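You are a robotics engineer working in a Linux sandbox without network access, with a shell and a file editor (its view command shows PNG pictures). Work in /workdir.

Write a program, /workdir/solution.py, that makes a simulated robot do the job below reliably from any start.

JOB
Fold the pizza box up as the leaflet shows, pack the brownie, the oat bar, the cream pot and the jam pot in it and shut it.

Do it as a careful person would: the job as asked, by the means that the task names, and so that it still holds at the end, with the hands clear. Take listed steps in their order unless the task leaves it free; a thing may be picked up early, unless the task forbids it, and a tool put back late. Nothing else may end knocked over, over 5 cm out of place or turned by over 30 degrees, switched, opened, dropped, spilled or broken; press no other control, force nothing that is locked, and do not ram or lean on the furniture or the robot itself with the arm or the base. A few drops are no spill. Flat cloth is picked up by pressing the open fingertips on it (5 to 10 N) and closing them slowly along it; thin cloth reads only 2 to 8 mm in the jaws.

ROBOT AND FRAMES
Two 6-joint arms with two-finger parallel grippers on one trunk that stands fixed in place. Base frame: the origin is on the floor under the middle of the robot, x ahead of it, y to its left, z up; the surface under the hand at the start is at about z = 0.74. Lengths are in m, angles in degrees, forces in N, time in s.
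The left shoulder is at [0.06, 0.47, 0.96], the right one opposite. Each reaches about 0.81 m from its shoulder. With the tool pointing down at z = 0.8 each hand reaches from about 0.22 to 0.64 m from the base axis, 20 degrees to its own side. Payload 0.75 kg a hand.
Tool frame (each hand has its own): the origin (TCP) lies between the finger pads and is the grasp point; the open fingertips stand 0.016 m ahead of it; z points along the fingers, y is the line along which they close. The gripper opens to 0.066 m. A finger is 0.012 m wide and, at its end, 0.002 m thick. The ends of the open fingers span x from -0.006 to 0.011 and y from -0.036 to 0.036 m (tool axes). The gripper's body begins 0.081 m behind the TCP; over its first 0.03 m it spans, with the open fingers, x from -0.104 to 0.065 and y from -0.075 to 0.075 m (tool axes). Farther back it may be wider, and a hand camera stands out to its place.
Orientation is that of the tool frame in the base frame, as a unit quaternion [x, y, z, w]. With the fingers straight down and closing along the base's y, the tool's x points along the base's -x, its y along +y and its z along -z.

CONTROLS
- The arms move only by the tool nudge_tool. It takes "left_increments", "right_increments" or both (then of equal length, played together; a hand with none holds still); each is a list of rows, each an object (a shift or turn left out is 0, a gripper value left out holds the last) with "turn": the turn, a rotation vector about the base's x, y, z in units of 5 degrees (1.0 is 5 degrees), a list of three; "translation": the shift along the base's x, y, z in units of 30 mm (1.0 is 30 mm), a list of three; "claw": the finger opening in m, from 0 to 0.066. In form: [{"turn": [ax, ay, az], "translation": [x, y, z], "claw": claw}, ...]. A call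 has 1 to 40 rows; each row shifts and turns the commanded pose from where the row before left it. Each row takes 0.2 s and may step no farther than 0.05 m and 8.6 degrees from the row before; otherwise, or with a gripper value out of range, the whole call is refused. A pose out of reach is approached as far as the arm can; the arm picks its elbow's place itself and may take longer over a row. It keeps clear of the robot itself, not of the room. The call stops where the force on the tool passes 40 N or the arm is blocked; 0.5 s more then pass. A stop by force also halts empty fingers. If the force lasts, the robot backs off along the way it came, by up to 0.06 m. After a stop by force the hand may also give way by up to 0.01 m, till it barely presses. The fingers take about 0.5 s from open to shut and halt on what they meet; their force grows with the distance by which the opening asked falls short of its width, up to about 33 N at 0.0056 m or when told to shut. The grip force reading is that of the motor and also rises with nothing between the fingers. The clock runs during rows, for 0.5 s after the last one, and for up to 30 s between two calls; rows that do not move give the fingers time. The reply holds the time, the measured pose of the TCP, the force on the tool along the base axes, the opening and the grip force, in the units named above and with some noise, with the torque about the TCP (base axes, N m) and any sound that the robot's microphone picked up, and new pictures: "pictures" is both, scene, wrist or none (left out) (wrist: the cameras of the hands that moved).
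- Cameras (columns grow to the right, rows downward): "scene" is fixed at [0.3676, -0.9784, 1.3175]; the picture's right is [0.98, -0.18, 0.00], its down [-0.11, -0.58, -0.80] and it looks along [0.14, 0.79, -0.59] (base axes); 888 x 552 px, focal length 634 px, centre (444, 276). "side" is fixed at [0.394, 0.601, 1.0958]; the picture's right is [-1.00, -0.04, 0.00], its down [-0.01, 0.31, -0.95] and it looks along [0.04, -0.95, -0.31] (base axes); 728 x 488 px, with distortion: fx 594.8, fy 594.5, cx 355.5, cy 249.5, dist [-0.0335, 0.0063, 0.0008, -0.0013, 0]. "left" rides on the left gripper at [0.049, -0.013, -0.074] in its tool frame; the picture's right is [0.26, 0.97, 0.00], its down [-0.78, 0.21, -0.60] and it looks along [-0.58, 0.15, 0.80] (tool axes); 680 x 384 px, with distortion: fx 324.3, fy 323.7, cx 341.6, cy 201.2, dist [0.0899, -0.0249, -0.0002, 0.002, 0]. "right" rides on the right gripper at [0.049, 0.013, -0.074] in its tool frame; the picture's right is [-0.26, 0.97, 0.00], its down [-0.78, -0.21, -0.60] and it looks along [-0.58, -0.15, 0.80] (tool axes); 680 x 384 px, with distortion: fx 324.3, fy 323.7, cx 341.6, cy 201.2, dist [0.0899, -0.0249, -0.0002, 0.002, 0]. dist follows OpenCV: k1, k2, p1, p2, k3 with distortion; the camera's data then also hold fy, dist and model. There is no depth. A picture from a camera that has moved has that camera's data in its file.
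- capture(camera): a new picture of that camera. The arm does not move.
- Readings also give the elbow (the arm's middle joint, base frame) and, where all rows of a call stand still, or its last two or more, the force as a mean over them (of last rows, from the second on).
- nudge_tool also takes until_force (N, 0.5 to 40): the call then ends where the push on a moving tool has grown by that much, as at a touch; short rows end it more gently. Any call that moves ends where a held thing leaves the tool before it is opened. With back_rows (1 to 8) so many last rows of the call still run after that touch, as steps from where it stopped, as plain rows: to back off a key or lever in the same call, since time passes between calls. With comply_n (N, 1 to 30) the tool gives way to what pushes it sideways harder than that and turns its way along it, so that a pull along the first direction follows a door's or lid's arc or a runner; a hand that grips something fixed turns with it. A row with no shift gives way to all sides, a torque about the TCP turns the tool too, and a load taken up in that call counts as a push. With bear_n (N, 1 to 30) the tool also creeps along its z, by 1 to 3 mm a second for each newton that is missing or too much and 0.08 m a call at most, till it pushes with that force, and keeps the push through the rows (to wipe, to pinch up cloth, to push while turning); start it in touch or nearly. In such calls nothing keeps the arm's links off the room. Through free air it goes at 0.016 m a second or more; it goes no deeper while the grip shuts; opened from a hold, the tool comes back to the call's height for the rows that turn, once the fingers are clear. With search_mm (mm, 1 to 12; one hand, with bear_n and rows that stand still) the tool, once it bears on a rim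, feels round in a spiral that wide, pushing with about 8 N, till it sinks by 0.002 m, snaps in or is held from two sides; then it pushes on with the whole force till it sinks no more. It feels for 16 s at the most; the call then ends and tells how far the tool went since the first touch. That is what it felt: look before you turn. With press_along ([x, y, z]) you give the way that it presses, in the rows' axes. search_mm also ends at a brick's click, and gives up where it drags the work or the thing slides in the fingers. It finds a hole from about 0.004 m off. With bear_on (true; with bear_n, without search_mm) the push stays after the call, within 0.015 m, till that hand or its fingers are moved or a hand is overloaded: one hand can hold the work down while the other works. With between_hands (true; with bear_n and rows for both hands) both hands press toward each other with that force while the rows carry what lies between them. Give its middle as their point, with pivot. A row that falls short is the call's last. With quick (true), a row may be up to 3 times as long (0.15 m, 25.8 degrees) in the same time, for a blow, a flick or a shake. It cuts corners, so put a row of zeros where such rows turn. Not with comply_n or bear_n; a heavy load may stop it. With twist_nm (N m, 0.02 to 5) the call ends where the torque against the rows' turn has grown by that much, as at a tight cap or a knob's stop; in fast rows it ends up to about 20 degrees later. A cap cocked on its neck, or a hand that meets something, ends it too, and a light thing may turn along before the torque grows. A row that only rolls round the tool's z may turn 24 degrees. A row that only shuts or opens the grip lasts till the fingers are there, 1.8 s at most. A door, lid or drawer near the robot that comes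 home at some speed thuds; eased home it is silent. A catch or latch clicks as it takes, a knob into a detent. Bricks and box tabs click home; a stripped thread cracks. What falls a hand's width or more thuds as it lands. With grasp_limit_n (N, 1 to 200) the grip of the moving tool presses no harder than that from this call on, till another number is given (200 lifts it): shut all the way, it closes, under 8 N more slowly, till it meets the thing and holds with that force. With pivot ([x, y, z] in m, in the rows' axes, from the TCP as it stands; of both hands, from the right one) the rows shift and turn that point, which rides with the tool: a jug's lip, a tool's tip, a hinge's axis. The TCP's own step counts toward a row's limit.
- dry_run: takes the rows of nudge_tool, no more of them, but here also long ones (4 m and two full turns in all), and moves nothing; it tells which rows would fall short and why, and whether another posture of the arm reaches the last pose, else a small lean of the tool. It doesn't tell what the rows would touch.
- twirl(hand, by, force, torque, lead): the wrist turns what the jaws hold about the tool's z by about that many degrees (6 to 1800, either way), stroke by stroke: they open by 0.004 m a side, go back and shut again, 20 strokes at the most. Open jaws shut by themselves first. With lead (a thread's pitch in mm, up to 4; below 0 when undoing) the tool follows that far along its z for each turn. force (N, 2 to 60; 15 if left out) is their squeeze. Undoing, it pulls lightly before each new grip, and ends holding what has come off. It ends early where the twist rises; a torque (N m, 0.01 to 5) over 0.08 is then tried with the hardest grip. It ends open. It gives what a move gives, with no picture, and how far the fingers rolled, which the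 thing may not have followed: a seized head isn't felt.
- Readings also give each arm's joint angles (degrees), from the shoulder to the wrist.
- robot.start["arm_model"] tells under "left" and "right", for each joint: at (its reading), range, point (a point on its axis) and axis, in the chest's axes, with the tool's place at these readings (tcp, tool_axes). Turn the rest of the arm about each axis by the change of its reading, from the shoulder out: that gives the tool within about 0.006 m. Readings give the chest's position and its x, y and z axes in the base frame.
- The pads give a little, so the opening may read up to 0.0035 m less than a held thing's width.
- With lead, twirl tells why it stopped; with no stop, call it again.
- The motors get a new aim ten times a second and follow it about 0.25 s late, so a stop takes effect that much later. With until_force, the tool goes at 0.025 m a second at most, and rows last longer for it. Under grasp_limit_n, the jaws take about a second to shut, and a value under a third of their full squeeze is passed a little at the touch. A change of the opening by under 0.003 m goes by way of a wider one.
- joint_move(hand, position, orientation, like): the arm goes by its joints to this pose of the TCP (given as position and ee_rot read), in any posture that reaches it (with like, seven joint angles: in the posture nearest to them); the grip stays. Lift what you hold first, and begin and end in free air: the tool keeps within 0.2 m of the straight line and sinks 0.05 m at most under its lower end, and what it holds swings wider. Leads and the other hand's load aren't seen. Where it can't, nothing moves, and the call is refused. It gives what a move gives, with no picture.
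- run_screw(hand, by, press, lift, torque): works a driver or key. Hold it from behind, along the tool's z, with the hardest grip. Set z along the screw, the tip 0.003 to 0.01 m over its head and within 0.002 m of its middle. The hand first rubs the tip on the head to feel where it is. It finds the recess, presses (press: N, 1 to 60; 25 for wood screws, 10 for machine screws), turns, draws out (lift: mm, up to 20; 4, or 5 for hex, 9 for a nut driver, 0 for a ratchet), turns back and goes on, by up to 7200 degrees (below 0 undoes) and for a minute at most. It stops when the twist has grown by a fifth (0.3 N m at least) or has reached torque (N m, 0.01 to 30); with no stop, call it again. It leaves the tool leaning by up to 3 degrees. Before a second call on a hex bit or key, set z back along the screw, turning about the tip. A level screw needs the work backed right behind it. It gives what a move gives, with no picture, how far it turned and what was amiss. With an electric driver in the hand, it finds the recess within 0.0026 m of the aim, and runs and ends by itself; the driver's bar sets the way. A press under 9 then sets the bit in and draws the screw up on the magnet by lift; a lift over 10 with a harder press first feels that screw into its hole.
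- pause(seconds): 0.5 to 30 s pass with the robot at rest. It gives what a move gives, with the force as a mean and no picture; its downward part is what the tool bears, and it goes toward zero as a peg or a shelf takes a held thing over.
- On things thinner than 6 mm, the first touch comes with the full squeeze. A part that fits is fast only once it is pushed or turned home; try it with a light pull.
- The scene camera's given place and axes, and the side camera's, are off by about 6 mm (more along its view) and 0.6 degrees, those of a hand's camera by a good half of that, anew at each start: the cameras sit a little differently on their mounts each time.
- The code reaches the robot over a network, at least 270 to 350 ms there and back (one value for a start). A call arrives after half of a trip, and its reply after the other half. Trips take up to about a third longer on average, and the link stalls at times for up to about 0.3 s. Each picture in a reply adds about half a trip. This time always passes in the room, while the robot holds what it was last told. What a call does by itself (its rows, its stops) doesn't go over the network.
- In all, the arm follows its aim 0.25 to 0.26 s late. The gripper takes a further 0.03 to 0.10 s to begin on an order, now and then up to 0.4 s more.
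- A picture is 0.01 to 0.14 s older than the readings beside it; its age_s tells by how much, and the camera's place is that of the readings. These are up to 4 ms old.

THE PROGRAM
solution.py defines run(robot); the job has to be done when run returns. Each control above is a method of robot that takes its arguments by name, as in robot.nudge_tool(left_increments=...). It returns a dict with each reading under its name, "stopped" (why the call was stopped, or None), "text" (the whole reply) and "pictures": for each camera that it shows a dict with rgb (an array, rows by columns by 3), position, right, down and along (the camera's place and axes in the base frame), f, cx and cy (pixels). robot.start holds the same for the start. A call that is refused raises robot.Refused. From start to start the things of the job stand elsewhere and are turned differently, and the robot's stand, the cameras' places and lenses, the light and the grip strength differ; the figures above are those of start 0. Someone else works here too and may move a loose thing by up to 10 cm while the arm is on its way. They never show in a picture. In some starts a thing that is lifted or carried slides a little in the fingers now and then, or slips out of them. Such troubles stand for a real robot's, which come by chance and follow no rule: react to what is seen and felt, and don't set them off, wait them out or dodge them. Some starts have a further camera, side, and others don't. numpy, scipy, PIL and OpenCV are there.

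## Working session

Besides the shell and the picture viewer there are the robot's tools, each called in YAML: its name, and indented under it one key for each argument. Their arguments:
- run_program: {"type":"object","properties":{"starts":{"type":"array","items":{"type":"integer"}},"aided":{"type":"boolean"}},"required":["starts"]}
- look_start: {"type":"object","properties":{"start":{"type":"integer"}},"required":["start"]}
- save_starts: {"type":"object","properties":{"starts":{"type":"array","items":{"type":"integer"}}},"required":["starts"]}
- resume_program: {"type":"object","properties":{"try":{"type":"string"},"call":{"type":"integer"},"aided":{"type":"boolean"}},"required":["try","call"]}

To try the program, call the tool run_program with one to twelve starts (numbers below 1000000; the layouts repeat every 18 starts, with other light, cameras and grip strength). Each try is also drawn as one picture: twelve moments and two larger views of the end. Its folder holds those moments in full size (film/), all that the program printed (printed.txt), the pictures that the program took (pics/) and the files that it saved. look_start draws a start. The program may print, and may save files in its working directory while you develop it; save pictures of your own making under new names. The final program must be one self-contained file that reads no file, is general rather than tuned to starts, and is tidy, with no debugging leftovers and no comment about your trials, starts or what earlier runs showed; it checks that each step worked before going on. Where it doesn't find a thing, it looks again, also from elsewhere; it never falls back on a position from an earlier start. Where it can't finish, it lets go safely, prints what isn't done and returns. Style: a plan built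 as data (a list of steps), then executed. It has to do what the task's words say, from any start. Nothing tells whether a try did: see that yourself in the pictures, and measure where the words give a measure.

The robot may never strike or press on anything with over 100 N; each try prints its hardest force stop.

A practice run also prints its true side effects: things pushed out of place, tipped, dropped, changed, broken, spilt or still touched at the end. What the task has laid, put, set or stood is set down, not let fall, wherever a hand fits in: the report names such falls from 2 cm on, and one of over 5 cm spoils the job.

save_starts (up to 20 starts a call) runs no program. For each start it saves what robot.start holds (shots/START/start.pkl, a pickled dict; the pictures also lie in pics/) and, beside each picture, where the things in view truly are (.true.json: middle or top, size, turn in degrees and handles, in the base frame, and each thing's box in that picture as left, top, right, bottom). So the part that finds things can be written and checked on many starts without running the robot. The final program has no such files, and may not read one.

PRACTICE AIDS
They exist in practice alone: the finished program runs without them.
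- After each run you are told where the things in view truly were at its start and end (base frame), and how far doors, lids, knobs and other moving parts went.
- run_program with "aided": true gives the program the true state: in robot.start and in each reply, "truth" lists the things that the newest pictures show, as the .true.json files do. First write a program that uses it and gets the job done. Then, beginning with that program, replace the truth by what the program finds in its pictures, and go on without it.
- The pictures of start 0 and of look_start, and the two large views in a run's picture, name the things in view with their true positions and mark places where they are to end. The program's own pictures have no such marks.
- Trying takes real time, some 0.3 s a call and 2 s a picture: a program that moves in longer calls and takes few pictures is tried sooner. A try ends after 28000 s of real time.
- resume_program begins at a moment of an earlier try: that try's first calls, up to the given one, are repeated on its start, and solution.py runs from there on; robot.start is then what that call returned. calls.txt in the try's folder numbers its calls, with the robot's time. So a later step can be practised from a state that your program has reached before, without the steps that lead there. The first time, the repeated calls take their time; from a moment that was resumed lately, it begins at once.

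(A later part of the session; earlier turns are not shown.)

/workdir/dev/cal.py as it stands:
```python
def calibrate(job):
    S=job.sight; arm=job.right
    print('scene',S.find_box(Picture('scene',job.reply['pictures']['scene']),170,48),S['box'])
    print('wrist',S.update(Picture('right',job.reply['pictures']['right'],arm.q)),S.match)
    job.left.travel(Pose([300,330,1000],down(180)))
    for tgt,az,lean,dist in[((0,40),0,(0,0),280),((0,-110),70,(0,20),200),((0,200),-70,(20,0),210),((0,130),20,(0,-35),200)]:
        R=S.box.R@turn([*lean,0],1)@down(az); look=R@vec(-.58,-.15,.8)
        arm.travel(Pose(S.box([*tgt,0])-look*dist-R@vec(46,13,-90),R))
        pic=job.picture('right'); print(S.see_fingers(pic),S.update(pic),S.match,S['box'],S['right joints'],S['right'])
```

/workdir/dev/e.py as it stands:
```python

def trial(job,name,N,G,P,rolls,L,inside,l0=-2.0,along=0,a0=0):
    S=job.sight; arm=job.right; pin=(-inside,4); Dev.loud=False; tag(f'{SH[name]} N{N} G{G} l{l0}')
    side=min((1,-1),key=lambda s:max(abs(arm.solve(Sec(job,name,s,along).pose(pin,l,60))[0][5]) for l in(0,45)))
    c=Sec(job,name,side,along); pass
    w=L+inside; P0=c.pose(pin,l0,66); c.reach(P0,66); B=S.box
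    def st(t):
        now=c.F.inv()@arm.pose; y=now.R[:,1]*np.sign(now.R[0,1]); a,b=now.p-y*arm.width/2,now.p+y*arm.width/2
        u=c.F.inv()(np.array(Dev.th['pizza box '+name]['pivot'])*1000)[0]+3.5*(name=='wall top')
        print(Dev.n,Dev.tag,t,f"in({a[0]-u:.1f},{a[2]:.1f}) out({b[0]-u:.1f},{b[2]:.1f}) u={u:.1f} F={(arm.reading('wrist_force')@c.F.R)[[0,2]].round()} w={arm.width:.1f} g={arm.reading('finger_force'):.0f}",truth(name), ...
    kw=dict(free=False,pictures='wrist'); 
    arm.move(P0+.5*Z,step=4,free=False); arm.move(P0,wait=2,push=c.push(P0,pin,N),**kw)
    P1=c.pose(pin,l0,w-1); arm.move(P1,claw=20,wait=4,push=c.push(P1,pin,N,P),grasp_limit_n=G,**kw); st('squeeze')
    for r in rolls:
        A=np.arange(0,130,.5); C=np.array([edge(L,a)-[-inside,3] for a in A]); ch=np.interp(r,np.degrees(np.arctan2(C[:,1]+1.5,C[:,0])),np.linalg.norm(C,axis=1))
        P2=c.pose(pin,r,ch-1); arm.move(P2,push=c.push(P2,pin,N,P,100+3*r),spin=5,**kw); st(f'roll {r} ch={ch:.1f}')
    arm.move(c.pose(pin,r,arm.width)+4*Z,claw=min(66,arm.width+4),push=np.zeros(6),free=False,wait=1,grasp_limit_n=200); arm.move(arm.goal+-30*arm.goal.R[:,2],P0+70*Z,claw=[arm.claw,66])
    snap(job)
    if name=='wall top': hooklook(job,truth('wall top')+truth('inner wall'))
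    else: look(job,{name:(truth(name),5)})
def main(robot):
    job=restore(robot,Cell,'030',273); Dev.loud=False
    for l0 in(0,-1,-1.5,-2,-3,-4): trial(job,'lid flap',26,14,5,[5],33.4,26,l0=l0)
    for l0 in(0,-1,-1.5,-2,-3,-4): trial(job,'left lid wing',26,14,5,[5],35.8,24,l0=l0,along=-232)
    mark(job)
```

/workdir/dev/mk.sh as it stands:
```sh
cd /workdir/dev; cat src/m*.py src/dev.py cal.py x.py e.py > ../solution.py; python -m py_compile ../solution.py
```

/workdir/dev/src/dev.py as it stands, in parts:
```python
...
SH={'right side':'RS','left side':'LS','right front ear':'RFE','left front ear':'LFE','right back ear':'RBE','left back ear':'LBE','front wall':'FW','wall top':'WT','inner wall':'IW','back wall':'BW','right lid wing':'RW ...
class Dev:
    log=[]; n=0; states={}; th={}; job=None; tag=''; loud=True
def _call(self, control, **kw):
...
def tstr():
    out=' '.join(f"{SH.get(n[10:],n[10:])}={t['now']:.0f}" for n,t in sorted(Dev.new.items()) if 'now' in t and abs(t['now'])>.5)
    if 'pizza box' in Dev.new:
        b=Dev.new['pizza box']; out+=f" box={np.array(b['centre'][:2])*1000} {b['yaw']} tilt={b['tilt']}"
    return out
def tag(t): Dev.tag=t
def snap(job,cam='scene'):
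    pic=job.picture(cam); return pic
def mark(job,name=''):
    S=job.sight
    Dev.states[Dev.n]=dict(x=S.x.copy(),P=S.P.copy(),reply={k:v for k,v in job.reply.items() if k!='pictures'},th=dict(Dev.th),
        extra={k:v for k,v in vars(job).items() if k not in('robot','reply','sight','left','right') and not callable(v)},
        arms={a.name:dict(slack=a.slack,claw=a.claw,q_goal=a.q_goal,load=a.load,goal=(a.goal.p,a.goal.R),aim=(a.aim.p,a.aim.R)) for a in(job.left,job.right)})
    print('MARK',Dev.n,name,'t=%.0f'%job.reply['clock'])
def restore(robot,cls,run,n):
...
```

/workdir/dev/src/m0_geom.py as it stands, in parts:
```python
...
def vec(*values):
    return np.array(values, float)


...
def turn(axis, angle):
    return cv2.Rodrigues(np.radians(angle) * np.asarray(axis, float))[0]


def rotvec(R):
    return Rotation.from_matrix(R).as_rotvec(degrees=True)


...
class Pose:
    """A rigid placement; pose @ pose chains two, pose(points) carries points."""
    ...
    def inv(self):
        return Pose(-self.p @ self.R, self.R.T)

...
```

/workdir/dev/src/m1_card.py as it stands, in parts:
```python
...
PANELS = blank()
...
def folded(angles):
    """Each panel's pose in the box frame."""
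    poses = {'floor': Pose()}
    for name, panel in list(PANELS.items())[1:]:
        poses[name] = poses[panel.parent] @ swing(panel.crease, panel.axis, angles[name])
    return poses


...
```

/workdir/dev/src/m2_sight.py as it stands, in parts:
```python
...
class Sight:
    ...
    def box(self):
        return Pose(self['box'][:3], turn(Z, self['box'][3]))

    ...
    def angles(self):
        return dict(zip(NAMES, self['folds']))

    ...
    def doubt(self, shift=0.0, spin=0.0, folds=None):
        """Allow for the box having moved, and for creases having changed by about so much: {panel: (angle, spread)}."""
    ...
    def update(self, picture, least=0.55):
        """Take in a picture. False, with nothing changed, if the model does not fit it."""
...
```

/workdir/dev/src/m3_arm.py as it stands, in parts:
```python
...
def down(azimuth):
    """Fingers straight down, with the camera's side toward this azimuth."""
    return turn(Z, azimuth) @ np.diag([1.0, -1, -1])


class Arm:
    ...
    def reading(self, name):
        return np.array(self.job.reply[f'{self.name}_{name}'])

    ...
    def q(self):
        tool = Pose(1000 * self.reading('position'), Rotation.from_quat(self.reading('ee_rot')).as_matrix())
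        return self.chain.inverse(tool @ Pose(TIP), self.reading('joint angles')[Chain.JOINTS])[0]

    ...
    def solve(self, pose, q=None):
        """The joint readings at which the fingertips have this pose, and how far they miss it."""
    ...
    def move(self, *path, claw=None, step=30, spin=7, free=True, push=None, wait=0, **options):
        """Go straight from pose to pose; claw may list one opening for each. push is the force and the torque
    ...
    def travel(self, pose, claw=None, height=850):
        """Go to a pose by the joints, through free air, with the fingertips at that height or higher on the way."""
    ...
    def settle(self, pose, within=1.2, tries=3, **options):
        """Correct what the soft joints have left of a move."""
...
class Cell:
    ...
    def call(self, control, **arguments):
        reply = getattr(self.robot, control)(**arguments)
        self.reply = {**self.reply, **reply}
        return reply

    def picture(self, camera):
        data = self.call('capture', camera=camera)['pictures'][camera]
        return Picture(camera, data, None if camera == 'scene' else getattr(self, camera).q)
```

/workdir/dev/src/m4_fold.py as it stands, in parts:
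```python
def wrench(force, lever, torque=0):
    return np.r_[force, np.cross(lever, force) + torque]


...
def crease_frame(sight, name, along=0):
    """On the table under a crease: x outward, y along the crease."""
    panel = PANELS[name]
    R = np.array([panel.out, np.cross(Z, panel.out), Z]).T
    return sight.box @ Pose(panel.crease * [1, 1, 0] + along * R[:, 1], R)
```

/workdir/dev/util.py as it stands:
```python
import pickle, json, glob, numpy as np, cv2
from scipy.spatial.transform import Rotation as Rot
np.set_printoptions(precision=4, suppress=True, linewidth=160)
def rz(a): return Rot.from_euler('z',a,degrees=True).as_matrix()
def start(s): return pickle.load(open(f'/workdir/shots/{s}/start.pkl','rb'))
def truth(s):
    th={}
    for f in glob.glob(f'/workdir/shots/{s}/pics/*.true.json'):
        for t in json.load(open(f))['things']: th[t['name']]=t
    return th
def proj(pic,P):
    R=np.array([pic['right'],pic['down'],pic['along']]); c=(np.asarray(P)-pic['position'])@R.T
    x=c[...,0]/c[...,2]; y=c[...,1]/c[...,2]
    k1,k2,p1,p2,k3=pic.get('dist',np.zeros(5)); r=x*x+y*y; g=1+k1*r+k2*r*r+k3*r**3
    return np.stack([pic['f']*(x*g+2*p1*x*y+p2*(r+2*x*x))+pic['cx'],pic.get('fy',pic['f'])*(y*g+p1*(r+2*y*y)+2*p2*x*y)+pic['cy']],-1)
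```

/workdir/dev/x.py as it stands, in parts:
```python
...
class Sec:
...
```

resume_program:
  try: "030_start0"
  call: 273
  aided: true

```text
start 0: the program ran to its end; ended at 803 s after 148 calls; force stops 0; side effects: none; picture: runs/032_start0/film.png
truly, at the start (base frame, m): pizza box middle [0.462, -0.25, 0.741], turned 169.0 degrees; brownie middle [0.557, 0.09, 0.757], turned -98.0 degrees; pizza box inside top [0.462, -0.252, 0.743], turned 169.0 degrees; oat bar middle [0.535, 0.0, 0.755], turned -15.0 degrees; cream pot middle [0.449, 0.113, 0.755], turned -102.0 degrees; jam pot middle [0.431, 0.025, 0.755], turned -102.0 degrees; pizza box right side middle [0.356, -0.23, 0.741], turned to 0.0 degrees (shut 90.0, open 0.0); pizza box right front ear middle [0.378, -0.116, 0.741], turned to -0.0 degrees (shut 90.0, open 0.0); pizza box front wall middle [0.484, -0.139, 0.741], turned to -0.0 degrees (shut 90.0, open 0.0); pizza box wall top middle [0.488, -0.114, 0.741], turned to 0.0 degrees (shut 90.0, open 0.0); pizza box right back ear middle [0.335, -0.34, 0.741], turned to 0.0 degrees (shut 90.0, open 0.0); pizza box back wall middle [0.441, -0.361, 0.741], turned to -0.0 degrees (shut 90.0, open 0.0); pizza box inner wall middle [0.493, -0.09, 0.741], turned to 0.0 degrees (shut 90.0, open 0.0); snack tray middle [0.494, 0.057, 0.742], turned -102.0 degrees; pizza box left side middle [0.569, -0.27, 0.741], turned to 0.0 degrees (shut 90.0, open 0.0); pizza box left front ear middle [0.59, -0.157, 0.741], turned to -0.0 degrees (shut 90.0, open 0.0)
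truly, at the end (base frame, m): pizza box middle [0.398, -0.231, 0.742], turned 163.0 degrees; brownie middle [0.557, 0.09, 0.757], turned -98.0 degrees; pizza box inside top [0.397, -0.233, 0.743], turned 163.0 degrees; oat bar middle [0.535, 0.0, 0.755], turned -15.0 degrees; cream pot middle [0.449, 0.113, 0.755], turned -102.0 degrees; jam pot middle [0.431, 0.025, 0.755], turned -102.0 degrees; pizza box left lid wing middle [0.427, -0.474, 0.742], turned to 0.2 degrees (shut 90.0, open 0.0); pizza box lid middle [0.334, -0.443, 0.741], turned to 0.0 degrees (shut 90.0, open 0.0); pizza box left back ear middle [0.437, -0.341, 0.768], turned to 75.5 degrees (shut 90.0, open 0.0); pizza box lid flap middle [0.304, -0.542, 0.742], turned to 0.3 degrees (shut 90.0, open 0.0); pizza box back wall middle [0.365, -0.339, 0.742], turned to -0.0 degrees (shut 90.0, open 0.0); pizza box right lid wing middle [0.239, -0.417, 0.742], turned to 0.2 degrees (shut 90.0, open 0.0); pizza box right back ear middle [0.307, -0.302, 0.766], turned to 75.7 degrees (shut 90.0, open 0.0); pizza box left side middle [0.486, -0.258, 0.762], turned to 74.4 degrees (shut 90.0, open 0.0); blue tea towel middle [0.45, 0.394, 0.767], its own corners [[0.509, 0.474, 0.75], [0.459, 0.427, 0.745], [0.368, 0.312, 0.746], [0.485, 0.405, 0.773]], 19% lying open; pizza box right side middle [0.312, -0.205, 0.763], turned to 81.7 degrees (shut 90.0, open 0.0)
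truly, parts that move: pizza box right side turns from 90 (shut) to 0 (open) degrees: 0 at the start, 0 to 81.8 on the way, 81.7 at the end; pizza box right front ear turns from 90 (shut) to 0 (open) degrees: -0 at the start, -0 to 74.6 on the way, 74.6 at the end; pizza box front wall turns from 90 (shut) to 0 (open) degrees: -0 at the start, -0 to -0 on the way, -0 at the end; pizza box wall top turns from 90 (shut) to 0 (open) degrees: 0 at the start, 0 to 21.9 on the way, 21.9 at the end; pizza box right back ear turns from 90 (shut) to 0 (open) degrees: 0 at the start, 0 to 76 on the way, 75.7 at the end; pizza box back wall turns from 90 (shut) to 0 (open) degrees: -0 at the start, -0.1 to -0 on the way, -0 at the end; pizza box inner wall turns from 90 (shut) to 0 (open) degrees: 0 at the start, 0 to 0.5 on the way, 0.5 at the end; pizza box left side turns from 90 (shut) to 0 (open) degrees: 0 at the start, 0 to 74.4 on the way, 74.4 at the end
279 LF N26 G14 l0 squeeze in(-26.2,3.1) out(33.4,3.5) u=0.3 F=[ 9. 24.] w=59.6 g=13 0.8 
280 LF N26 G14 l0 roll 5 ch=59.1 in(-26.4,3.3) out(32.2,8.6) u=-1.6 F=[ 7. 15.] w=58.8 g=12 8.6 
292 LF N26 G14 l-1 squeeze in(-26.5,3.3) out(33.0,2.2) u=-0.1 F=[ 9. 25.] w=59.6 g=13 0.4 
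293 LF N26 G14 l-1 roll 5 ch=59.1 in(-25.4,3.5) out(10.0,6.2) u=0.2 F=[-3. 13.] w=35.5 g=2 0.7 
305 LF N26 G14 l-1.5 squeeze in(-26.1,2.8) out(33.1,1.2) u=-0.2 F=[ 9. 25.] w=59.2 g=12 1.0 
306 LF N26 G14 l-1.5 roll 5 ch=59.1 in(-25.3,3.2) out(33.3,8.3) u=-1.2 F=[ 8. 17.] w=58.8 g=13 12.4 
317 LF N26 G14 l-2 squeeze in(-25.3,3.2) out(33.1,1.4) u=0.5 F=[ 9. 21.] w=58.5 g=12 0.4 
318 LF N26 G14 l-2 roll 5 ch=59.1 in(-24.8,3.4) out(32.6,8.5) u=-2.1 F=[ 5. 16.] w=57.7 g=12 12.1 
329 LF N26 G14 l-3 squeeze in(-18.2,3.4) out(33.1,1.1) u=-1.2 F=[11. 22.] w=51.4 g=12 0.1 
330 LF N26 G14 l-3 roll 5 ch=59.1 in(-17.6,3.4) out(33.3,7.5) u=-6.0 F=[ 5. 14.] w=51.1 g=12 11.1 
341 LF N26 G14 l-4 squeeze in(-11.6,3.6) out(37.9,1.0) u=-0.1 F=[18. 22.] w=49.6 g=8 0.1 
342 LF N26 G14 l-4 roll 5 ch=59.1 in(-9.5,3.4) out(33.2,7.3) u=-8.7 F=[ 5. 13.] w=42.9 g=12 10.6 
353 LW N26 G14 l0 squeeze in(-25.5,3.0) out(33.7,3.1) u=-1.1 F=[13. 16.] w=59.2 g=13 0.9 
354 LW N26 G14 l0 roll 5 ch=59.6 in(-25.5,3.1) out(33.1,7.8) u=-3.0 F=[12. 17.] w=58.8 g=12 8.7 
365 LW N26 G14 l-1 squeeze in(-26.1,3.0) out(34.6,2.3) u=-1.8 F=[11. 15.] w=60.7 g=13 1.1 
366 LW N26 G14 l-1 roll 5 ch=59.6 in(-26.1,2.9) out(14.1,5.4) u=-2.7 F=[-2. 24.] w=40.3 g=2 0.2 
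377 LW N26 G14 l-1.5 squeeze in(-24.9,3.2) out(33.9,1.6) u=-1.5 F=[11. 15.] w=58.8 g=12 1.4 
378 LW N26 G14 l-1.5 roll 5 ch=59.6 in(-24.7,2.6) out(12.3,4.5) u=-3.4 F=[-7. 25.] w=37.0 g=4 1.0 
390 LW N26 G14 l-2 squeeze in(-26.5,3.2) out(34.1,1.0) u=-2.5 F=[12. 17.] w=60.7 g=13 1.4 
391 LW N26 G14 l-2 roll 5 ch=59.6 in(-26.9,3.4) out(32.8,8.1) u=-3.5 F=[11. 17.] w=59.9 g=13 12.9 
403 LW N26 G14 l-3 squeeze in(-18.4,3.3) out(34.5,0.4) u=-7.0 F=[12. 14.] w=52.9 g=12 0.1 
404 LW N26 G14 l-3 roll 5 ch=59.6 in(-18.2,3.2) out(33.1,6.9) u=-9.2 F=[11. 15.] w=51.4 g=11 11.1 
415 LW N26 G14 l-4 squeeze in(-14.9,3.4) out(33.9,0.5) u=-5.7 F=[10. 16.] w=48.8 g=11 0.0 
416 LW N26 G14 l-4 roll 5 ch=59.6 in(-13.0,3.4) out(33.5,7.2) u=-10.8 F=[12. 15.] w=46.6 g=13 11.1 
MARK 421  t=801
```

```bash
cd /workdir; cut -c1-150 $(ls -d runs/*|tail -1)/printed.txt | head -6
```

```text
279 LF N26 G14 l0 squeeze in(-26.2,3.1) out(33.4,3.5) u=0.3 F=[ 9. 24.] w=59.6 g=13 0.8 
280 LF N26 G14 l0 roll 5 ch=59.1 in(-26.4,3.3) out(32.2,8.6) u=-1.6 F=[ 7. 15.] w=58.8 g=12 8.6 
292 LF N26 G14 l-1 squeeze in(-26.5,3.3) out(33.0,2.2) u=-0.1 F=[ 9. 25.] w=59.6 g=13 0.4 
293 LF N26 G14 l-1 roll 5 ch=59.1 in(-25.4,3.5) out(10.0,6.2) u=0.2 F=[-3. 13.] w=35.5 g=2 0.7 
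305 LF N26 G14 l-1.5 squeeze in(-26.1,2.8) out(33.1,1.2) u=-0.2 F=[ 9. 25.] w=59.2 g=12 1.0 
306 LF N26 G14 l-1.5 roll 5 ch=59.1 in(-25.3,3.2) out(33.3,8.3) u=-1.2 F=[ 8. 17.] w=58.8 g=13 12.4 
```

```bash
cd /workdir/dev; python - <<'E'
s=open('e.py').read()
s=s[:s.index('def main')]+"""def main(robot):
    job=restore(robot,Cell,'030',273); Dev.loud=False
    for l0 in(-1,-1,0,-.6,-1.3): trial(job,'lid flap',26,14,5,[l0+.7,l0+1.5,l0+3,l0+5],33.4,26,l0=l0)
    mark(job)
"""
open('e.py','w').write(s)
E
sh mk.sh
```

```text
(no output)
```

resume_program:
  try: "030_start0"
  call: 273
  aided: true

```text
start 0: the program ran to its end; ended at 708 s after 78 calls; force stops 0; side effects: none; picture: runs/033_start0/film.png
truly, at the start (base frame, m): pizza box middle [0.462, -0.25, 0.741], turned 169.0 degrees; brownie middle [0.557, 0.09, 0.757], turned -98.0 degrees; pizza box inside top [0.462, -0.252, 0.743], turned 169.0 degrees; oat bar middle [0.535, 0.0, 0.755], turned -15.0 degrees; cream pot middle [0.449, 0.113, 0.755], turned -102.0 degrees; jam pot middle [0.431, 0.025, 0.755], turned -102.0 degrees; pizza box right side middle [0.356, -0.23, 0.741], turned to 0.0 degrees (shut 90.0, open 0.0); pizza box right front ear middle [0.378, -0.116, 0.741], turned to -0.0 degrees (shut 90.0, open 0.0); pizza box front wall middle [0.484, -0.139, 0.741], turned to -0.0 degrees (shut 90.0, open 0.0); pizza box wall top middle [0.488, -0.114, 0.741], turned to 0.0 degrees (shut 90.0, open 0.0); pizza box right back ear middle [0.335, -0.34, 0.741], turned to 0.0 degrees (shut 90.0, open 0.0); pizza box back wall middle [0.441, -0.361, 0.741], turned to -0.0 degrees (shut 90.0, open 0.0); pizza box inner wall middle [0.493, -0.09, 0.741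], turned to 0.0 degrees (shut 90.0, open 0.0); snack tray middle [0.494, 0.057, 0.742], turned -102.0 degrees; pizza box left side middle [0.569, -0.27, 0.741], turned to 0.0 degrees (shut 90.0, open 0.0); pizza box left front ear middle [0.59, -0.157, 0.741], turned to -0.0 degrees (shut 90.0, open 0.0)
truly, at the end (base frame, m): pizza box middle [0.425, -0.271, 0.742], turned 169.0 degrees; brownie middle [0.557, 0.09, 0.757], turned -98.0 degrees; pizza box inside top [0.425, -0.273, 0.743], turned 169.0 degrees; oat bar middle [0.535, 0.0, 0.755], turned -15.0 degrees; cream pot middle [0.449, 0.113, 0.755], turned -102.0 degrees; jam pot middle [0.431, 0.025, 0.755], turned -102.0 degrees; pizza box lid flap middle [0.365, -0.591, 0.742], turned to 0.8 degrees (shut 90.0, open 0.0); pizza box lid middle [0.384, -0.489, 0.741], turned to 0.2 degrees (shut 90.0, open 0.0); pizza box left lid wing middle [0.481, -0.51, 0.742], turned to 0.4 degrees (shut 90.0, open 0.0); pizza box right lid wing middle [0.287, -0.474, 0.742], turned to 0.2 degrees (shut 90.0, open 0.0); pizza box back wall middle [0.404, -0.383, 0.742], turned to -0.2 degrees (shut 90.0, open 0.0); pizza box left back ear middle [0.476, -0.377, 0.769], turned to 75.4 degrees (shut 90.0, open 0.0); pizza box right back ear middle [0.343, -0.352, 0.766], turned to 75.6 degrees (shut 90.0, open 0.0); blue tea towel middle [0.45, 0.394, 0.767], its own corners [[0.509, 0.474, 0.75], [0.459, 0.427, 0.745], [0.368, 0.312, 0.746], [0.485, 0.405, 0.773]], 19% lying open; pizza box left side middle [0.516, -0.288, 0.762], turned to 74.4 degrees (shut 90.0, open 0.0); pizza box right side middle [0.337, -0.255, 0.763], turned to 81.7 degrees (shut 90.0, open 0.0)
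truly, parts that move: pizza box right side turns from 90 (shut) to 0 (open) degrees: 0 at the start, 0 to 81.8 on the way, 81.7 at the end; pizza box right front ear turns from 90 (shut) to 0 (open) degrees: -0 at the start, -0 to 74.6 on the way, 74.6 at the end; pizza box front wall turns from 90 (shut) to 0 (open) degrees: -0 at the start, -0 to -0 on the way, -0 at the end; pizza box wall top turns from 90 (shut) to 0 (open) degrees: 0 at the start, 0 to 21.9 on the way, 21.9 at the end; pizza box right back ear turns from 90 (shut) to 0 (open) degrees: 0 at the start, 0 to 76 on the way, 75.6 at the end; pizza box back wall turns from 90 (shut) to 0 (open) degrees: -0 at the start, -0.2 to -0 on the way, -0.2 at the end; pizza box inner wall turns from 90 (shut) to 0 (open) degrees: 0 at the start, 0 to 0.5 on the way, 0.5 at the end; pizza box left side turns from 90 (shut) to 0 (open) degrees: 0 at the start, 0 to 74.4 on the way, 74.4 at the end
.3,2.5) u=0.3 F=[ 8. 18.] w=58.5 g=12 1.0 
281 LF N26 G14 l-1 roll -0.30000000000000004 ch=59.5 in(-25.2,3.2) out(33.3,3.1) u=-1.6 F=[ 7. 15.] w=58.5 g=12 2.1 
282 LF N26 G14 l-1 roll 0.5 ch=59.4 in(-25.4,3.2) out(33.1,3.8) u=-1.6 F=[ 7. 14.] w=58.5 g=13 3.4 
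283 LF N26 G14 l-1 roll 2 ch=59.4 in(-25.5,3.0) out(32.9,4.7) u=-1.6 F=[ 7. 14.] w=58.5 g=12 5.4 
284 LF N26 G14 l-1 roll 4 ch=59.2 in(-24.1,3.6) out(17.6,6.3) u=-1.4 F=[-2.  9.] w=41.8 g=1 0.8 
296 LF N26 G14 l-1 squeeze in(-25.0,3.2) out(32.7,2.2) u=-0.1 F=[ 8. 21.] w=57.7 g=12 1.2 
297 LF N26 G14 l-1 roll -0.30000000000000004 ch=59.5 in(-24.1,3.3) out(33.6,2.9) u=-1.9 F=[ 7. 12.] w=57.7 g=11 2.3 
298 LF N26 G14 l-1 roll 0.5 ch=59.4 in(-24.4,3.2) out(33.3,3.5) u=-1.9 F=[ 7. 12.] w=57.7 g=13 3.5 
299 LF N26 G14 l-1 roll 2 ch=59.4 in(-24.1,3.1) out(33.6,4.8) u=-2.9 F=[ 7. 12.] w=57.7 g=13 5.8 
300 LF N26 G14 l-1 roll 4 ch=59.2 in(-24.2,3.3) out(29.0,6.7) u=-2.7 F=[ 4. 12.] w=53.3 g=0 0.6 
311 LF N26 G14 l0 squeeze in(-24.7,3.0) out(33.4,3.0) u=-0.2 F=[ 9. 24.] w=58.1 g=12 0.8 
312 LF N26 G14 l0 roll 0.7 ch=59.4 in(-24.2,3.2) out(33.9,4.0) u=-1.2 F=[ 7. 17.] w=58.1 g=12 2.1 
313 LF N26 G14 l0 roll 1.5 ch=59.4 in(-24.6,3.2) out(33.5,4.6) u=-1.2 F=[ 5. 14.] w=58.1 g=12 2.4 
314 LF N26 G14 l0 roll 3 ch=59.3 in(-24.2,3.4) out(33.0,6.2) u=-2.0 F=[ 6. 14.] w=57.3 g=12 4.4 
315 LF N26 G14 l0 roll 5 ch=59.1 in(-24.0,3.3) out(33.1,8.0) u=-2.0 F=[ 6. 15.] w=57.3 g=12 7.6 
327 LF N26 G14 l-0.6 squeeze in(-24.8,3.2) out(33.3,2.5) u=-0.1 F=[ 8. 24.] w=58.1 g=13 0.3 
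328 LF N26 G14 l-0.6 roll 0.09999999999999998 ch=59.4 in(-25.1,3.3) out(33.0,3.2) u=-1.1 F=[ 7. 14.] w=58.1 g=12 1.6 
329 LF N26 G14 l-0.6 roll 0.9 ch=59.4 in(-24.9,3.3) out(33.2,4.0) u=-1.9 F=[ 6. 13.] w=58.1 g=13 2.0 
330 LF N26 G14 l-0.6 roll 2.4 ch=59.3 in(-24.1,3.3) out(18.0,4.7) u=-0.7 F=[-2. 15.] w=42.2 g=1 0.3 
331 LF N26 G14 l-0.6 roll 4.4 ch=59.2 in(-24.5,3.2) out(-2.3,4.6) u=6.5 F=[-6. 13.] w=22.2 g=2 0.3 
342 LF N26 G14 l-1.3 squeeze in(-25.7,3.2) out(33.1,2.1) u=0.3 F=[ 9. 21.] w=58.8 g=11 0.5 
343 LF N26 G14 l-1.3 roll -0.6000000000000001 ch=59.5 in(-25.3,3.1) out(33.5,2.3) u=-1.5 F=[ 7. 15.] w=58.8 g=12 1.0 
344 LF N26 G14 l-1.3 roll 0.19999999999999996 ch=59.4 in(-25.5,3.3) out(33.3,3.3) u=-2.5 F=[ 6. 13.] w=58.8 g=11 2.4 
345 LF N26 G14 l-1.3 roll 1.7 ch=59.4 in(-25.6,3.6) out(32.8,5.4) u=-2.3 F=[ 7. 15.] w=58.5 g=11 3.9 
346 LF N26 G14 l-1.3 roll 3.7 ch=59.3 in(-25.3,3.2) out(13.2,5.6) u=0.8 F=[-3. 15.] w=38.5 g=1 0.8 
MARK 351  t=706
```

```bash
cd /workdir; cut -c1-150 $(ls -d runs/*|tail -1)/printed.txt | head -6; cd dev; python v.py 32 3 440 279:r:300,60,520,220 292:r:300,60,520,220 305:r:300,60,520,220 353:r:300,60,520,220 365:r:300,60,520,220 390:r:300,60,520,220 279:r 353:r 366:r && echo ok
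```

```text
280 LF N26 G14 l-1 squeeze in(-25.2,3.3) out(33.3,2.5) u=0.3 F=[ 8. 18.] w=58.5 g=12 1.0 
281 LF N26 G14 l-1 roll -0.30000000000000004 ch=59.5 in(-25.2,3.2) out(33.3,3.1) u=-1.6 F=[ 7. 15.] w=58.5 g=12 2.1 
282 LF N26 G14 l-1 roll 0.5 ch=59.4 in(-25.4,3.2) out(33.1,3.8) u=-1.6 F=[ 7. 14.] w=58.5 g=13 3.4 
283 LF N26 G14 l-1 roll 2 ch=59.4 in(-25.5,3.0) out(32.9,4.7) u=-1.6 F=[ 7. 14.] w=58.5 g=12 5.4 
284 LF N26 G14 l-1 roll 4 ch=59.2 in(-24.1,3.6) out(17.6,6.3) u=-1.4 F=[-2.  9.] w=41.8 g=1 0.8 
296 LF N26 G14 l-1 squeeze in(-25.0,3.2) out(32.7,2.2) u=-0.1 F=[ 8. 21.] w=57.7 g=12 1.2 
ok
```

```bash
cd /workdir/dev; python - <<'E'
s=open('e.py').read()
s=s.replace("along=0,a0=0)","along=0,a0=0,yaw=0,pitch=0)").replace("c=Sec(job,name,side,along); pass","c=Sec(job,name,side,along); old=c.pose; c.pose=lambda *a: old(*a)@Pose(R=turn(Z,yaw)@turn(Y,pitch))+abs(pitch)*.084*Z")
s=s.replace("f'{SH[name]} N{N} G{G} l{l0}'","f'{SH[name]} y{yaw} p{pitch} l{l0}'")
s=s[:s.index('def main')]+"""def main(robot):
    job=restore(robot,Cell,'030',273); Dev.loud=False
    for yaw,pitch in((8,0),(-8,0),(0,8),(0,-8),(0,20),(0,-20)):
        for l0 in (-1,-1.5): trial(job,'lid flap',26,12,5,[5],33.4,25,l0=l0,yaw=yaw,pitch=pitch)
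    mark(job)
"""
open('e.py','w').write(s)
E
sh mk.sh
```

```text
(no output)
```

resume_program:
  try: "030_start0"
  call: 273
  aided: true

```text
start 0: the program crashed; ended at 783 s after 131 calls; force stops 0; side effects: none; picture: runs/034_start0/film.png
truly, at the start (base frame, m): pizza box middle [0.462, -0.25, 0.741], turned 169.0 degrees; brownie middle [0.557, 0.09, 0.757], turned -98.0 degrees; pizza box inside top [0.462, -0.252, 0.743], turned 169.0 degrees; oat bar middle [0.535, 0.0, 0.755], turned -15.0 degrees; cream pot middle [0.449, 0.113, 0.755], turned -102.0 degrees; jam pot middle [0.431, 0.025, 0.755], turned -102.0 degrees; pizza box right side middle [0.356, -0.23, 0.741], turned to 0.0 degrees (shut 90.0, open 0.0); pizza box right front ear middle [0.378, -0.116, 0.741], turned to -0.0 degrees (shut 90.0, open 0.0); pizza box front wall middle [0.484, -0.139, 0.741], turned to -0.0 degrees (shut 90.0, open 0.0); pizza box wall top middle [0.488, -0.114, 0.741], turned to 0.0 degrees (shut 90.0, open 0.0); pizza box right back ear middle [0.335, -0.34, 0.741], turned to 0.0 degrees (shut 90.0, open 0.0); pizza box back wall middle [0.441, -0.361, 0.741], turned to -0.0 degrees (shut 90.0, open 0.0); pizza box inner wall middle [0.493, -0.09, 0.741], turned to 0.0 degrees (shut 90.0, open 0.0); snack tray middle [0.494, 0.057, 0.742], turned -102.0 degrees; pizza box left side middle [0.569, -0.27, 0.741], turned to 0.0 degrees (shut 90.0, open 0.0); pizza box left front ear middle [0.59, -0.157, 0.741], turned to -0.0 degrees (shut 90.0, open 0.0)
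truly, at the end (base frame, m): pizza box middle [0.412, -0.246, 0.742], turned 168.0 degrees; brownie middle [0.557, 0.09, 0.757], turned -98.0 degrees; pizza box inside top [0.411, -0.248, 0.743], turned 168.0 degrees; oat bar middle [0.535, 0.0, 0.755], turned -15.0 degrees; cream pot middle [0.449, 0.113, 0.755], turned -102.0 degrees; jam pot middle [0.431, 0.025, 0.755], turned -102.0 degrees; pizza box lid flap middle [0.341, -0.563, 0.742], turned to 1.0 degrees (shut 90.0, open 0.0); pizza box lid middle [0.364, -0.462, 0.741], turned to 0.1 degrees (shut 90.0, open 0.0); pizza box right lid wing middle [0.267, -0.444, 0.742], turned to 0.2 degrees (shut 90.0, open 0.0); pizza box left lid wing middle [0.459, -0.486, 0.742], turned to 0.5 degrees (shut 90.0, open 0.0); pizza box back wall middle [0.387, -0.357, 0.742], turned to -0.1 degrees (shut 90.0, open 0.0); pizza box right back ear middle [0.327, -0.324, 0.766], turned to 75.7 degrees (shut 90.0, open 0.0); pizza box left back ear middle [0.459, -0.353, 0.769], turned to 75.5 degrees (shut 90.0, open 0.0); blue tea towel middle [0.45, 0.394, 0.767], its own corners [[0.509, 0.474, 0.75], [0.459, 0.427, 0.745], [0.368, 0.312, 0.746], [0.485, 0.405, 0.773]], 19% lying open; pizza box right side middle [0.324, -0.227, 0.763], turned to 81.7 degrees (shut 90.0, open 0.0); pizza box left side middle [0.502, -0.266, 0.762], turned to 74.4 degrees (shut 90.0, open 0.0)
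truly, parts that move: pizza box right side turns from 90 (shut) to 0 (open) degrees: 0 at the start, 0 to 81.8 on the way, 81.7 at the end; pizza box right front ear turns from 90 (shut) to 0 (open) degrees: -0 at the start, -0 to 74.6 on the way, 74.6 at the end; pizza box front wall turns from 90 (shut) to 0 (open) degrees: -0 at the start, -0 to -0 on the way, -0 at the end; pizza box wall top turns from 90 (shut) to 0 (open) degrees: 0 at the start, 0 to 21.9 on the way, 21.9 at the end; pizza box right back ear turns from 90 (shut) to 0 (open) degrees: 0 at the start, 0 to 76 on the way, 75.7 at the end; pizza box back wall turns from 90 (shut) to 0 (open) degrees: -0 at the start, -0.1 to -0 on the way, -0.1 at the end; pizza box inner wall turns from 90 (shut) to 0 (open) degrees: 0 at the start, 0 to 0.5 on the way, 0.5 at the end; pizza box left side turns from 90 (shut) to 0 (open) degrees: 0 at the start, 0 to 74.4 on the way, 74.4 at the end
F=[ 6. 16.] w=57.3 g=10 8.6 
328 LF y0 p8 l-1 squeeze in(-23.9,3.6) out(33.4,2.8) u=-0.2 F=[ 9. 24.] w=57.3 g=10 0.7 
329 LF y0 p8 l-1 roll 5 ch=58.2 in(-24.0,4.1) out(19.8,7.9) u=-0.2 F=[-1. 10.] w=44.0 g=0 0.7 
340 LF y0 p8 l-1.5 squeeze in(-24.5,3.6) out(33.6,2.3) u=-0.4 F=[ 9. 24.] w=58.1 g=10 1.1 
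341 LF y0 p8 l-1.5 roll 5 ch=58.2 in(-24.1,4.0) out(33.3,9.2) u=-2.2 F=[ 6. 16.] w=57.7 g=10 12.4 
352 LF y0 p-8 l-1 squeeze in(-25.4,3.6) out(33.1,2.6) u=-0.8 F=[ 7. 18.] w=58.5 g=10 0.5 
353 LF y0 p-8 l-1 roll 5 ch=58.2 in(-24.7,3.8) out(3.3,6.1) u=6.7 F=[-4.  7.] w=28.1 g=1 0.6 
364 LF y0 p-8 l-1.5 squeeze in(-25.9,3.6) out(32.6,1.9) u=-0.6 F=[ 8. 18.] w=58.5 g=10 0.6 
365 LF y0 p-8 l-1.5 roll 5 ch=58.2 in(-25.0,3.7) out(32.5,8.4) u=-3.9 F=[ 4. 10.] w=57.7 g=10 11.2 
376 LF y0 p20 l-1 squeeze in(-25.4,4.7) out(33.4,3.9) u=0.1 F=[ 7. 29.] w=58.8 g=10 0.6 
377 LF y0 p20 l-1 roll 5 ch=58.2 in(-25.0,5.0) out(33.3,10.4) u=-0.9 F=[ 6. 19.] w=58.5 g=10 11.7 
389 LF y0 p20 l-1.5 squeeze in(-23.2,4.8) out(34.0,3.8) u=-1.0 F=[ 8. 22.] w=57.3 g=10 0.5 
390 LF y0 p20 l-1.5 roll 5 ch=58.2 in(-22.4,5.3) out(32.9,10.7) u=-2.8 F=[ 5. 12.] w=55.5 g=9 11.7 
402 LF y0 p-20 l-1 squeeze in(-22.7,5.6) out(32.4,4.6) u=-0.8 F=[ 6. 15.] w=55.1 g=10 0.5 
403 LF y0 p-20 l-1 roll 5 ch=58.2 in(-22.0,5.1) out(7.8,7.6) u=2.8 F=[-2.  4.] w=30.0 g=1 1.0 
Traceback (most recent call last):
  File "solution.py", line 725, in run
    try: main(robot)
         ~~~~^^^^^^^
  File "solution.py", line 866, in main
    for l0 in (-1,-1.5): trial(job,'lid flap',26,12,5,[5],33.4,25,l0=l0,yaw=yaw,pitch=pitch)
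                         ~~~~~^^^^^^^^^^^^^^^^^^^^^^^^^^^^^^^^^^^^^^^^^^^^^^^^^^^^^^^^^^^^^^
  File "solution.py", line 859, in trial
    arm.move(c.pose(pin,r,arm.width)+4*Z,claw=min(66,arm.width+4),push=np.zeros(6),free=False,wait=1,grasp_limit_n=200); arm.move(arm.goal+-30*arm.goal.R[:,2],P0+70*Z,claw=[arm.claw,66])
                                                                                                                         ~~~~~~~~^^^^^^^^^^^^^^^^^^^^^^^^^^^^^^^^^^^^^^^^^^^^^^^^^^^^^^^^^
  File "solution.py", line 585, in move
    raise Trouble(f'the {self.name} hand cannot reach {pose.p.round()}')
<run_path>.Trouble: the right hand cannot reach [ 351. -558.  815.]
```

```bash
cd /workdir; cut -c1-150 $(ls -d runs/*|tail -1)/printed.txt | head -4
```

```text
280 LF y8 p0 l-1 squeeze in(-23.9,3.1) out(33.9,2.2) u=-0.6 F=[ 9. 18.] w=58.5 g=10 0.5 
281 LF y8 p0 l-1 roll 5 ch=58.2 in(-22.7,3.2) out(33.7,8.3) u=-3.4 F=[ 6. 15.] w=57.3 g=10 8.2 
292 LF y8 p0 l-1.5 squeeze in(-24.3,3.1) out(34.6,1.6) u=-0.8 F=[ 9. 21.] w=59.6 g=9 0.3 
293 LF y8 p0 l-1.5 roll 5 ch=58.2 in(-23.9,3.4) out(22.0,7.2) u=-1.5 F=[ 2. 14.] w=46.6 g=0 0.8 
```

```bash
cd /workdir/dev; cp x.py x_old.py; cat > x.py <<'E'

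def truth(name): return Dev.th['pizza box '+name]['now']
def look(job,names=(),shift=8):
    S=job.sight; snap(job); snap(job,'right'); S.doubt(shift,2,{n:(truth(n),4) for n in names})
    ok=S.update(job.picture('right')); ok2=S.update(job.picture('scene'))
    print('  see',int(ok),int(ok2),S['box'],{SH.get(k,k):round(float(S.angles[k]),1) for k in names},'|',tstr()); mark(job)
FRONT=('front wall','wall top','inner wall')
def edge(L,a):
    c,s=np.cos(np.radians(a)),np.sin(np.radians(a)); return vec(L*c+1.5*s,1.5+L*s-1.5*c)
class Sec:
    def __init__(s,job,name,side=None,along=None,shift=0,leans=(0,50)):
        if along is None: along={'left lid wing':-232,'right lid wing':232}.get(name,0)
        s.job,s.arm,s.F,s.name=job,job.right,crease_frame(job.sight,name,along)@Pose(shift*X),name
        def cost(k):
            s.side=k; return max(abs(q[5])+100*m for q,m in [s.arm.solve(s.pose((-10,4),l,50)) for l in leans])
        s.side=side or min((1,-1),key=cost)
    def pose(s,pin,lean,w):
        R=turn(-Y,lean); return s.F@Pose(vec(pin[0],0,pin[1])+R[:,0]*w/2,R@down(90*s.side))
    def held(s,a,r,at=(0,3.5)):
        R=turn(-Y,a-90); return s.F@Pose(vec(at[0],0,at[1])+R[:,2]*r,R@down(90*s.side))
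    def push(s,p,at,n,inw=0,m=0): return wrench(s.F.R@vec(-inw,0,-n),s.F([at[0],0,at[1]])-p.p,-m*s.F.R[:,1])
    def tips(s):
        arm=s.arm; now=s.F.inv()@arm.pose; y=now.R[:,1]*np.sign(now.R[0,1]); return now.p-y*arm.width/2,now.p+y*arm.width/2
    def st(s,t=''):
        a,b=s.tips(); arm=s.arm; u=s.F.inv()(np.array(Dev.th['pizza box '+s.name]['pivot'])*1000)[0]
        names=FRONT if s.name in FRONT else (s.name,)
        print(Dev.n,Dev.tag,t,f"in({a[0]:.1f},{a[2]:.1f}) out({b[0]:.1f},{b[2]:.1f}) u={u:.1f} F={(arm.reading('wrist_force')@s.F.R)[[0,2]].round()} w={arm.width:.1f} g={arm.reading('finger_force'):.0f}",[truth(n) for n in names])
    def reach(s,P0,w0,h=70):
        arm=s.arm
        if np.linalg.norm(arm.goal.p-P0.p)>130 or np.linalg.norm(rotvec(arm.goal.R@P0.R.T))>60: arm.travel(P0+h*Z,claw=w0)
        else: arm.move(P0+h*Z,claw=w0)
        arm.move(P0+13*Z,step=15); arm.settle(P0+6*Z,tries=2)
def bite(job,name,a0,L,shift=0,roll=50,N=25,P=5,inside=None,top=92,h=70):
    arm=job.right; c=Sec(job,name,shift=shift); tag(f'{SH[name]} bite {a0:.0f}'); e=edge(L,a0)
    inside=inside or min(30,61-e[0]+.087*e[1]); pin=(-inside,3.6); w=e[0]+inside-.087*e[1]
    kw=dict(free=False,pictures='wrist'); l0=-4.2 if a0<5 else -.5
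    P0=c.pose(pin,l0,66)+(1.5*Z if a0<5 else 0); c.reach(P0,66,h)
    arm.move(P0+.5*Z,step=4,free=False)
    if a0<5:
        arm.move(P0,wait=2,push=c.push(P0,(66-inside,0),N-8),**kw); zt=c.tips()[1][2]; c.st('A')
        P0=c.pose(pin,-.5,66); arm.move(P0,wait=1,push=c.push(P0,pin,N),**kw); zp=c.tips()[0][2]; c.st('B')
        l0=-np.degrees((zp-zt)/w); P0=c.pose(pin,l0,66)
    arm.move(P0,wait=2,push=c.push(P0,pin,N),**kw); c.st(f'press {l0:.1f}')
    P1=c.pose(pin,l0,w-1); arm.move(P1,claw=8,wait=4,push=c.push(P1,pin,N,P),grasp_limit_n=12,**kw); c.st(f'squeeze {w:.1f}')
    ins=inside-(w-1.2-arm.width)
    depth=(e-[-ins,3])@[-np.sin(np.radians(l0)),np.cos(np.radians(l0))]
    A=np.arange(0,130,.5); C=np.array([edge(L,a)-[-ins,3] for a in A]); n=np.linalg.norm(C,axis=1); sl=np.arcsin(np.minimum(1,depth/n)); LEAN=np.degrees(np.arctan2(C[:,1],C[:,0])-sl)
    roll=min(roll,np.interp(top,A,LEAN))
    for lo,hi,G in((l0,8,12),(8,22,9),(22,roll,6)):
        ls=np.linspace(lo,hi,int((hi-lo)/4)+2)[1:]; ws=np.interp(ls,LEAN,n*np.cos(sl)-.087*depth)-1
        path=[c.pose(pin,l,x) for l,x in zip(ls,ws)]; r=arm.move(*path,push=c.push(path[-1],pin,N,P,100+3*hi),grasp_limit_n=G,**kw); c.st(f'roll {hi:.0f} want {np.interp(hi,LEAN,A):.0f} {ws[-1]:.1f}')
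        if r['stopped']: break
    w=min(66,arm.width+16); back=max(0,hi-(25 if a0>15 else 0))
    arm.move(c.pose(pin,back,w)+5*Z,claw=w,push=np.zeros(6),free=False,wait=1,grasp_limit_n=200); arm.move(arm.goal+-40*arm.goal.R[:,2],P0+(h+10)*Z,claw=[arm.claw,66])
    look(job,FRONT if name in FRONT else (name,))
def clamp_pose(job,name,angles,r,side,along=0):
    pn=PANELS[name]; R=np.array([pn.out,np.cross(Z,pn.out),Z]).T
    return job.sight.box@folded({**job.sight.angles,**angles})[name]@Pose(pn.crease+r*pn.out+along*R[:,1],R@turn(Y,90)@down(90*side))
def curl(job,to=158,hold=8):
    arm=job.right; c=Sec(job,'front wall',leans=(0,65)); tag('curl'); kw=dict(free=False,pictures='wrist')
    def at(T,r=20):
        f=max(0,(T-90)*.6+8); return clamp_pose(job,'inner wall',dict(zip(FRONT,(f,(T-f)/2+5,(T-f)/2-5))),r,c.side)+1*Z
    print([arm.solve(at(T)) for T in(85,to)])
    arm.move(at(85,75),claw=66); arm.move(at(85,14),step=10); arm.settle(at(85,14)); arm.move(arm.goal,claw=0,wait=3,**kw); c.st('clamp')
    for part in np.array_split(np.linspace(85,to,13)[1:],3): arm.move(*[at(T,14) for T in part],**kw); c.st(f'{part[-1]:.0f}')
    job.call('pause',seconds=hold)
    arm.move(*[at(T,14) for T in np.linspace(to,88,8)[1:]],**kw); c.st('back'); arm.move(arm.goal,claw=40,wait=3,free=False); arm.move(arm.goal+70*Z,claw=[66])
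    look(job,FRONT)
def shove(job,name,xy,yaw):
    S=job.sight; arm=job.right; c=Sec(job,name,leans=(0,)); a=S.angles[name]; tag('shove')
    P=c.held(a,25); arm.travel(P+60*Z,claw=30); arm.move(P,step=10); arm.settle(P); arm.move(arm.goal,claw=0,wait=3,free=False)
    B=Pose([*xy,S.box.p[2]],turn(Z,yaw)); arm.move(B@S.box.inv()@P,step=8,spin=3,free=False,wait=2); arm.move(arm.goal,claw=30,wait=3,free=False); arm.move(arm.goal+70*Z,claw=66)
    S.x[S.index['box'][[0,1,3]]]=*xy,yaw; look(job,(name,))
E
cat > e.py <<'E'

def main(robot):
    job=restore(robot,Cell,'030',273); Dev.loud=False
    bite(job,'wall top',22,45.5,shift=2)
    curl(job)
E
sed -i 's/loud=True/loud=False/' src/dev.py; sh mk.sh
```

```text
(no output)
```

resume_program:
  try: "030_start0"
  call: 273
  aided: true

```text
start 0: the program ran to its end; ended at 663 s after 32 calls; force stops 0; side effects: none; picture: runs/035_start0/film.png
truly, at the start (base frame, m): pizza box middle [0.462, -0.25, 0.741], turned 169.0 degrees; brownie middle [0.557, 0.09, 0.757], turned -98.0 degrees; pizza box inside top [0.462, -0.252, 0.743], turned 169.0 degrees; oat bar middle [0.535, 0.0, 0.755], turned -15.0 degrees; cream pot middle [0.449, 0.113, 0.755], turned -102.0 degrees; jam pot middle [0.431, 0.025, 0.755], turned -102.0 degrees; pizza box right side middle [0.356, -0.23, 0.741], turned to 0.0 degrees (shut 90.0, open 0.0); pizza box right front ear middle [0.378, -0.116, 0.741], turned to -0.0 degrees (shut 90.0, open 0.0); pizza box front wall middle [0.484, -0.139, 0.741], turned to -0.0 degrees (shut 90.0, open 0.0); pizza box wall top middle [0.488, -0.114, 0.741], turned to 0.0 degrees (shut 90.0, open 0.0); pizza box right back ear middle [0.335, -0.34, 0.741], turned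 to 0.0 degrees (shut 90.0, open 0.0); pizza box back wall middle [0.441, -0.361, 0.741], turned to -0.0 degrees (shut 90.0, open 0.0); pizza box inner wall middle [0.493, -0.09, 0.741], turned to 0.0 degrees (shut 90.0, open 0.0); snack tray middle [0.494, 0.057, 0.742], turned -102.0 degrees; pizza box left side middle [0.569, -0.27, 0.741], turned to 0.0 degrees (shut 90.0, open 0.0); pizza box left front ear middle [0.59, -0.157, 0.741], turned to -0.0 degrees (shut 90.0, open 0.0)
truly, at the end (base frame, m): pizza box middle [0.436, -0.293, 0.742], turned 171.0 degrees; brownie middle [0.557, 0.09, 0.757], turned -98.0 degrees; pizza box inside top [0.436, -0.295, 0.743], turned 171.0 degrees; oat bar middle [0.535, 0.0, 0.755], turned -15.0 degrees; cream pot middle [0.449, 0.113, 0.755], turned -102.0 degrees; jam pot middle [0.431, 0.025, 0.755], turned -102.0 degrees; pizza box inner wall middle [0.457, -0.152, 0.769], turned to 1.2 degrees (shut 90.0, open 0.0); pizza box wall top middle [0.456, -0.159, 0.745], turned to 72.3 degrees (shut 90.0, open 0.0); pizza box front wall middle [0.453, -0.181, 0.742], turned to 0.2 degrees (shut 90.0, open 0.0); pizza box left front ear middle [0.516, -0.211, 0.769], turned to 79.8 degrees (shut 90.0, open 0.0); pizza box right front ear middle [0.387, -0.189, 0.767], turned to 75.3 degrees (shut 90.0, open 0.0); pizza box left side middle [0.527, -0.307, 0.762], turned to 74.4 degrees (shut 90.0, open 0.0); pizza box right side middle [0.347, -0.28, 0.763], turned to 81.8 degrees (shut 90.0, open 0.0); snack tray middle [0.494, 0.057, 0.742], turned -102.0 degrees; pizza box left back ear middle [0.49, -0.397, 0.768], turned to 75.6 degrees (shut 90.0, open 0.0); pizza box right back ear middle [0.356, -0.376, 0.766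], turned to 75.8 degrees (shut 90.0, open 0.0)
truly, parts that move: pizza box right side turns from 90 (shut) to 0 (open) degrees: 0 at the start, 0 to 81.8 on the way, 81.8 at the end; pizza box right front ear turns from 90 (shut) to 0 (open) degrees: -0 at the start, -0 to 91.5 on the way, 75.3 at the end; pizza box front wall turns from 90 (shut) to 0 (open) degrees: -0 at the start, -0.2 to 15.2 on the way, 0.2 at the end; pizza box wall top turns from 90 (shut) to 0 (open) degrees: 0 at the start, 0 to 127.3 on the way, 72.3 at the end; pizza box right back ear turns from 90 (shut) to 0 (open) degrees: 0 at the start, 0 to 76 on the way, 75.8 at the end; pizza box back wall turns from 90 (shut) to 0 (open) degrees: -0 at the start, -0.1 to 6.6 on the way, 6.5 at the end; pizza box inner wall turns from 90 (shut) to 0 (open) degrees: 0 at the start, 0 to 11.1 on the way, 1.2 at the end; pizza box left side turns from 90 (shut) to 0 (open) degrees: 0 at the start, 0 to 74.4 on the way, 74.4 at the end
279 WT bite 22 press -0.5 in(-20.6,3.5) out(45.3,3.0) u=-3.2 F=[ 9. 30.] w=65.9 g=0 [-0.2, 21.9, 0.5]
280 WT bite 22 squeeze 61.0 in(-21.5,3.7) out(39.2,3.3) u=-4.4 F=[14. 19.] w=60.7 g=10 [-0.1, 22.5, 0.5]
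281 WT bite 22 roll 8 want 35 59.3 in(-22.3,3.5) out(36.3,11.5) u=-4.4 F=[13. 19.] w=59.2 g=9 [-0.1, 31.2, 4.2]
282 WT bite 22 roll 22 want 55 55.1 in(-22.4,4.1) out(28.5,24.6) u=-5.3 F=[14. 19.] w=54.8 g=7 [-0.1, 46.2, 10.6]
283 WT bite 22 roll 47 want 92 44.0 in(-22.5,4.9) out(-2.7,26.0) u=-5.5 F=[ 4. 22.] w=28.9 g=0 [-0.1, 103.5, 11.1]
  see 1 1 [ 437.6 -297.   740.3  171.6] {'FW': 1.2, 'WT': 57.4, 'IW': 0.8} | FW=1 IW=1 LBE=76 LFE=79 LS=74 RBE=76 RFE=75 RS=82 WT=58 box=[ 437. -298.] 171.0 tilt=0
MARK 289  t=628
[(array([39.9, 46.4, 71. , -5.3, 66.9, 50.2]), np.float64(0.00025694097228928456)), (array([ 11.9,  42.9, 111.8,  96.5,  62.7, -62.4]), np.float64(0.0005050339983229178))]
294 curl clamp in(48.1,27.9) out(50.0,27.7) u=0.8 F=[-6.  7.] w=1.9 g=33 [-0.1, 74.1, 9.0]
295 curl 109 in(36.0,30.9) out(37.8,31.5) u=0.2 F=[ 6. -4.] w=1.9 g=33 [4.9, 95.5, 7.6]
296 curl 134 in(25.4,42.6) out(26.7,43.9) u=-0.8 F=[1. 2.] w=1.9 g=33 [7.4, 113.3, 8.3]
297 curl 158 in(15.0,48.8) out(15.7,50.5) u=-2.9 F=[1. 6.] w=1.9 g=33 [13.1, 127.3, 9.4]
299 curl back in(47.3,29.1) out(49.2,29.1) u=4.3 F=[-6.  2.] w=1.9 g=33 [0.2, 85.4, 2.9]
  see 1 1 [ 436.4 -292.5  740.3  171.7] {'FW': 0.1, 'WT': 72.2, 'IW': 0.9} | IW=1 LBE=76 LFE=80 LS=74 RBE=76 RFE=75 RS=82 WT=72 box=[ 436. -293.] 171.0 tilt=0
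MARK 305  t=661
```

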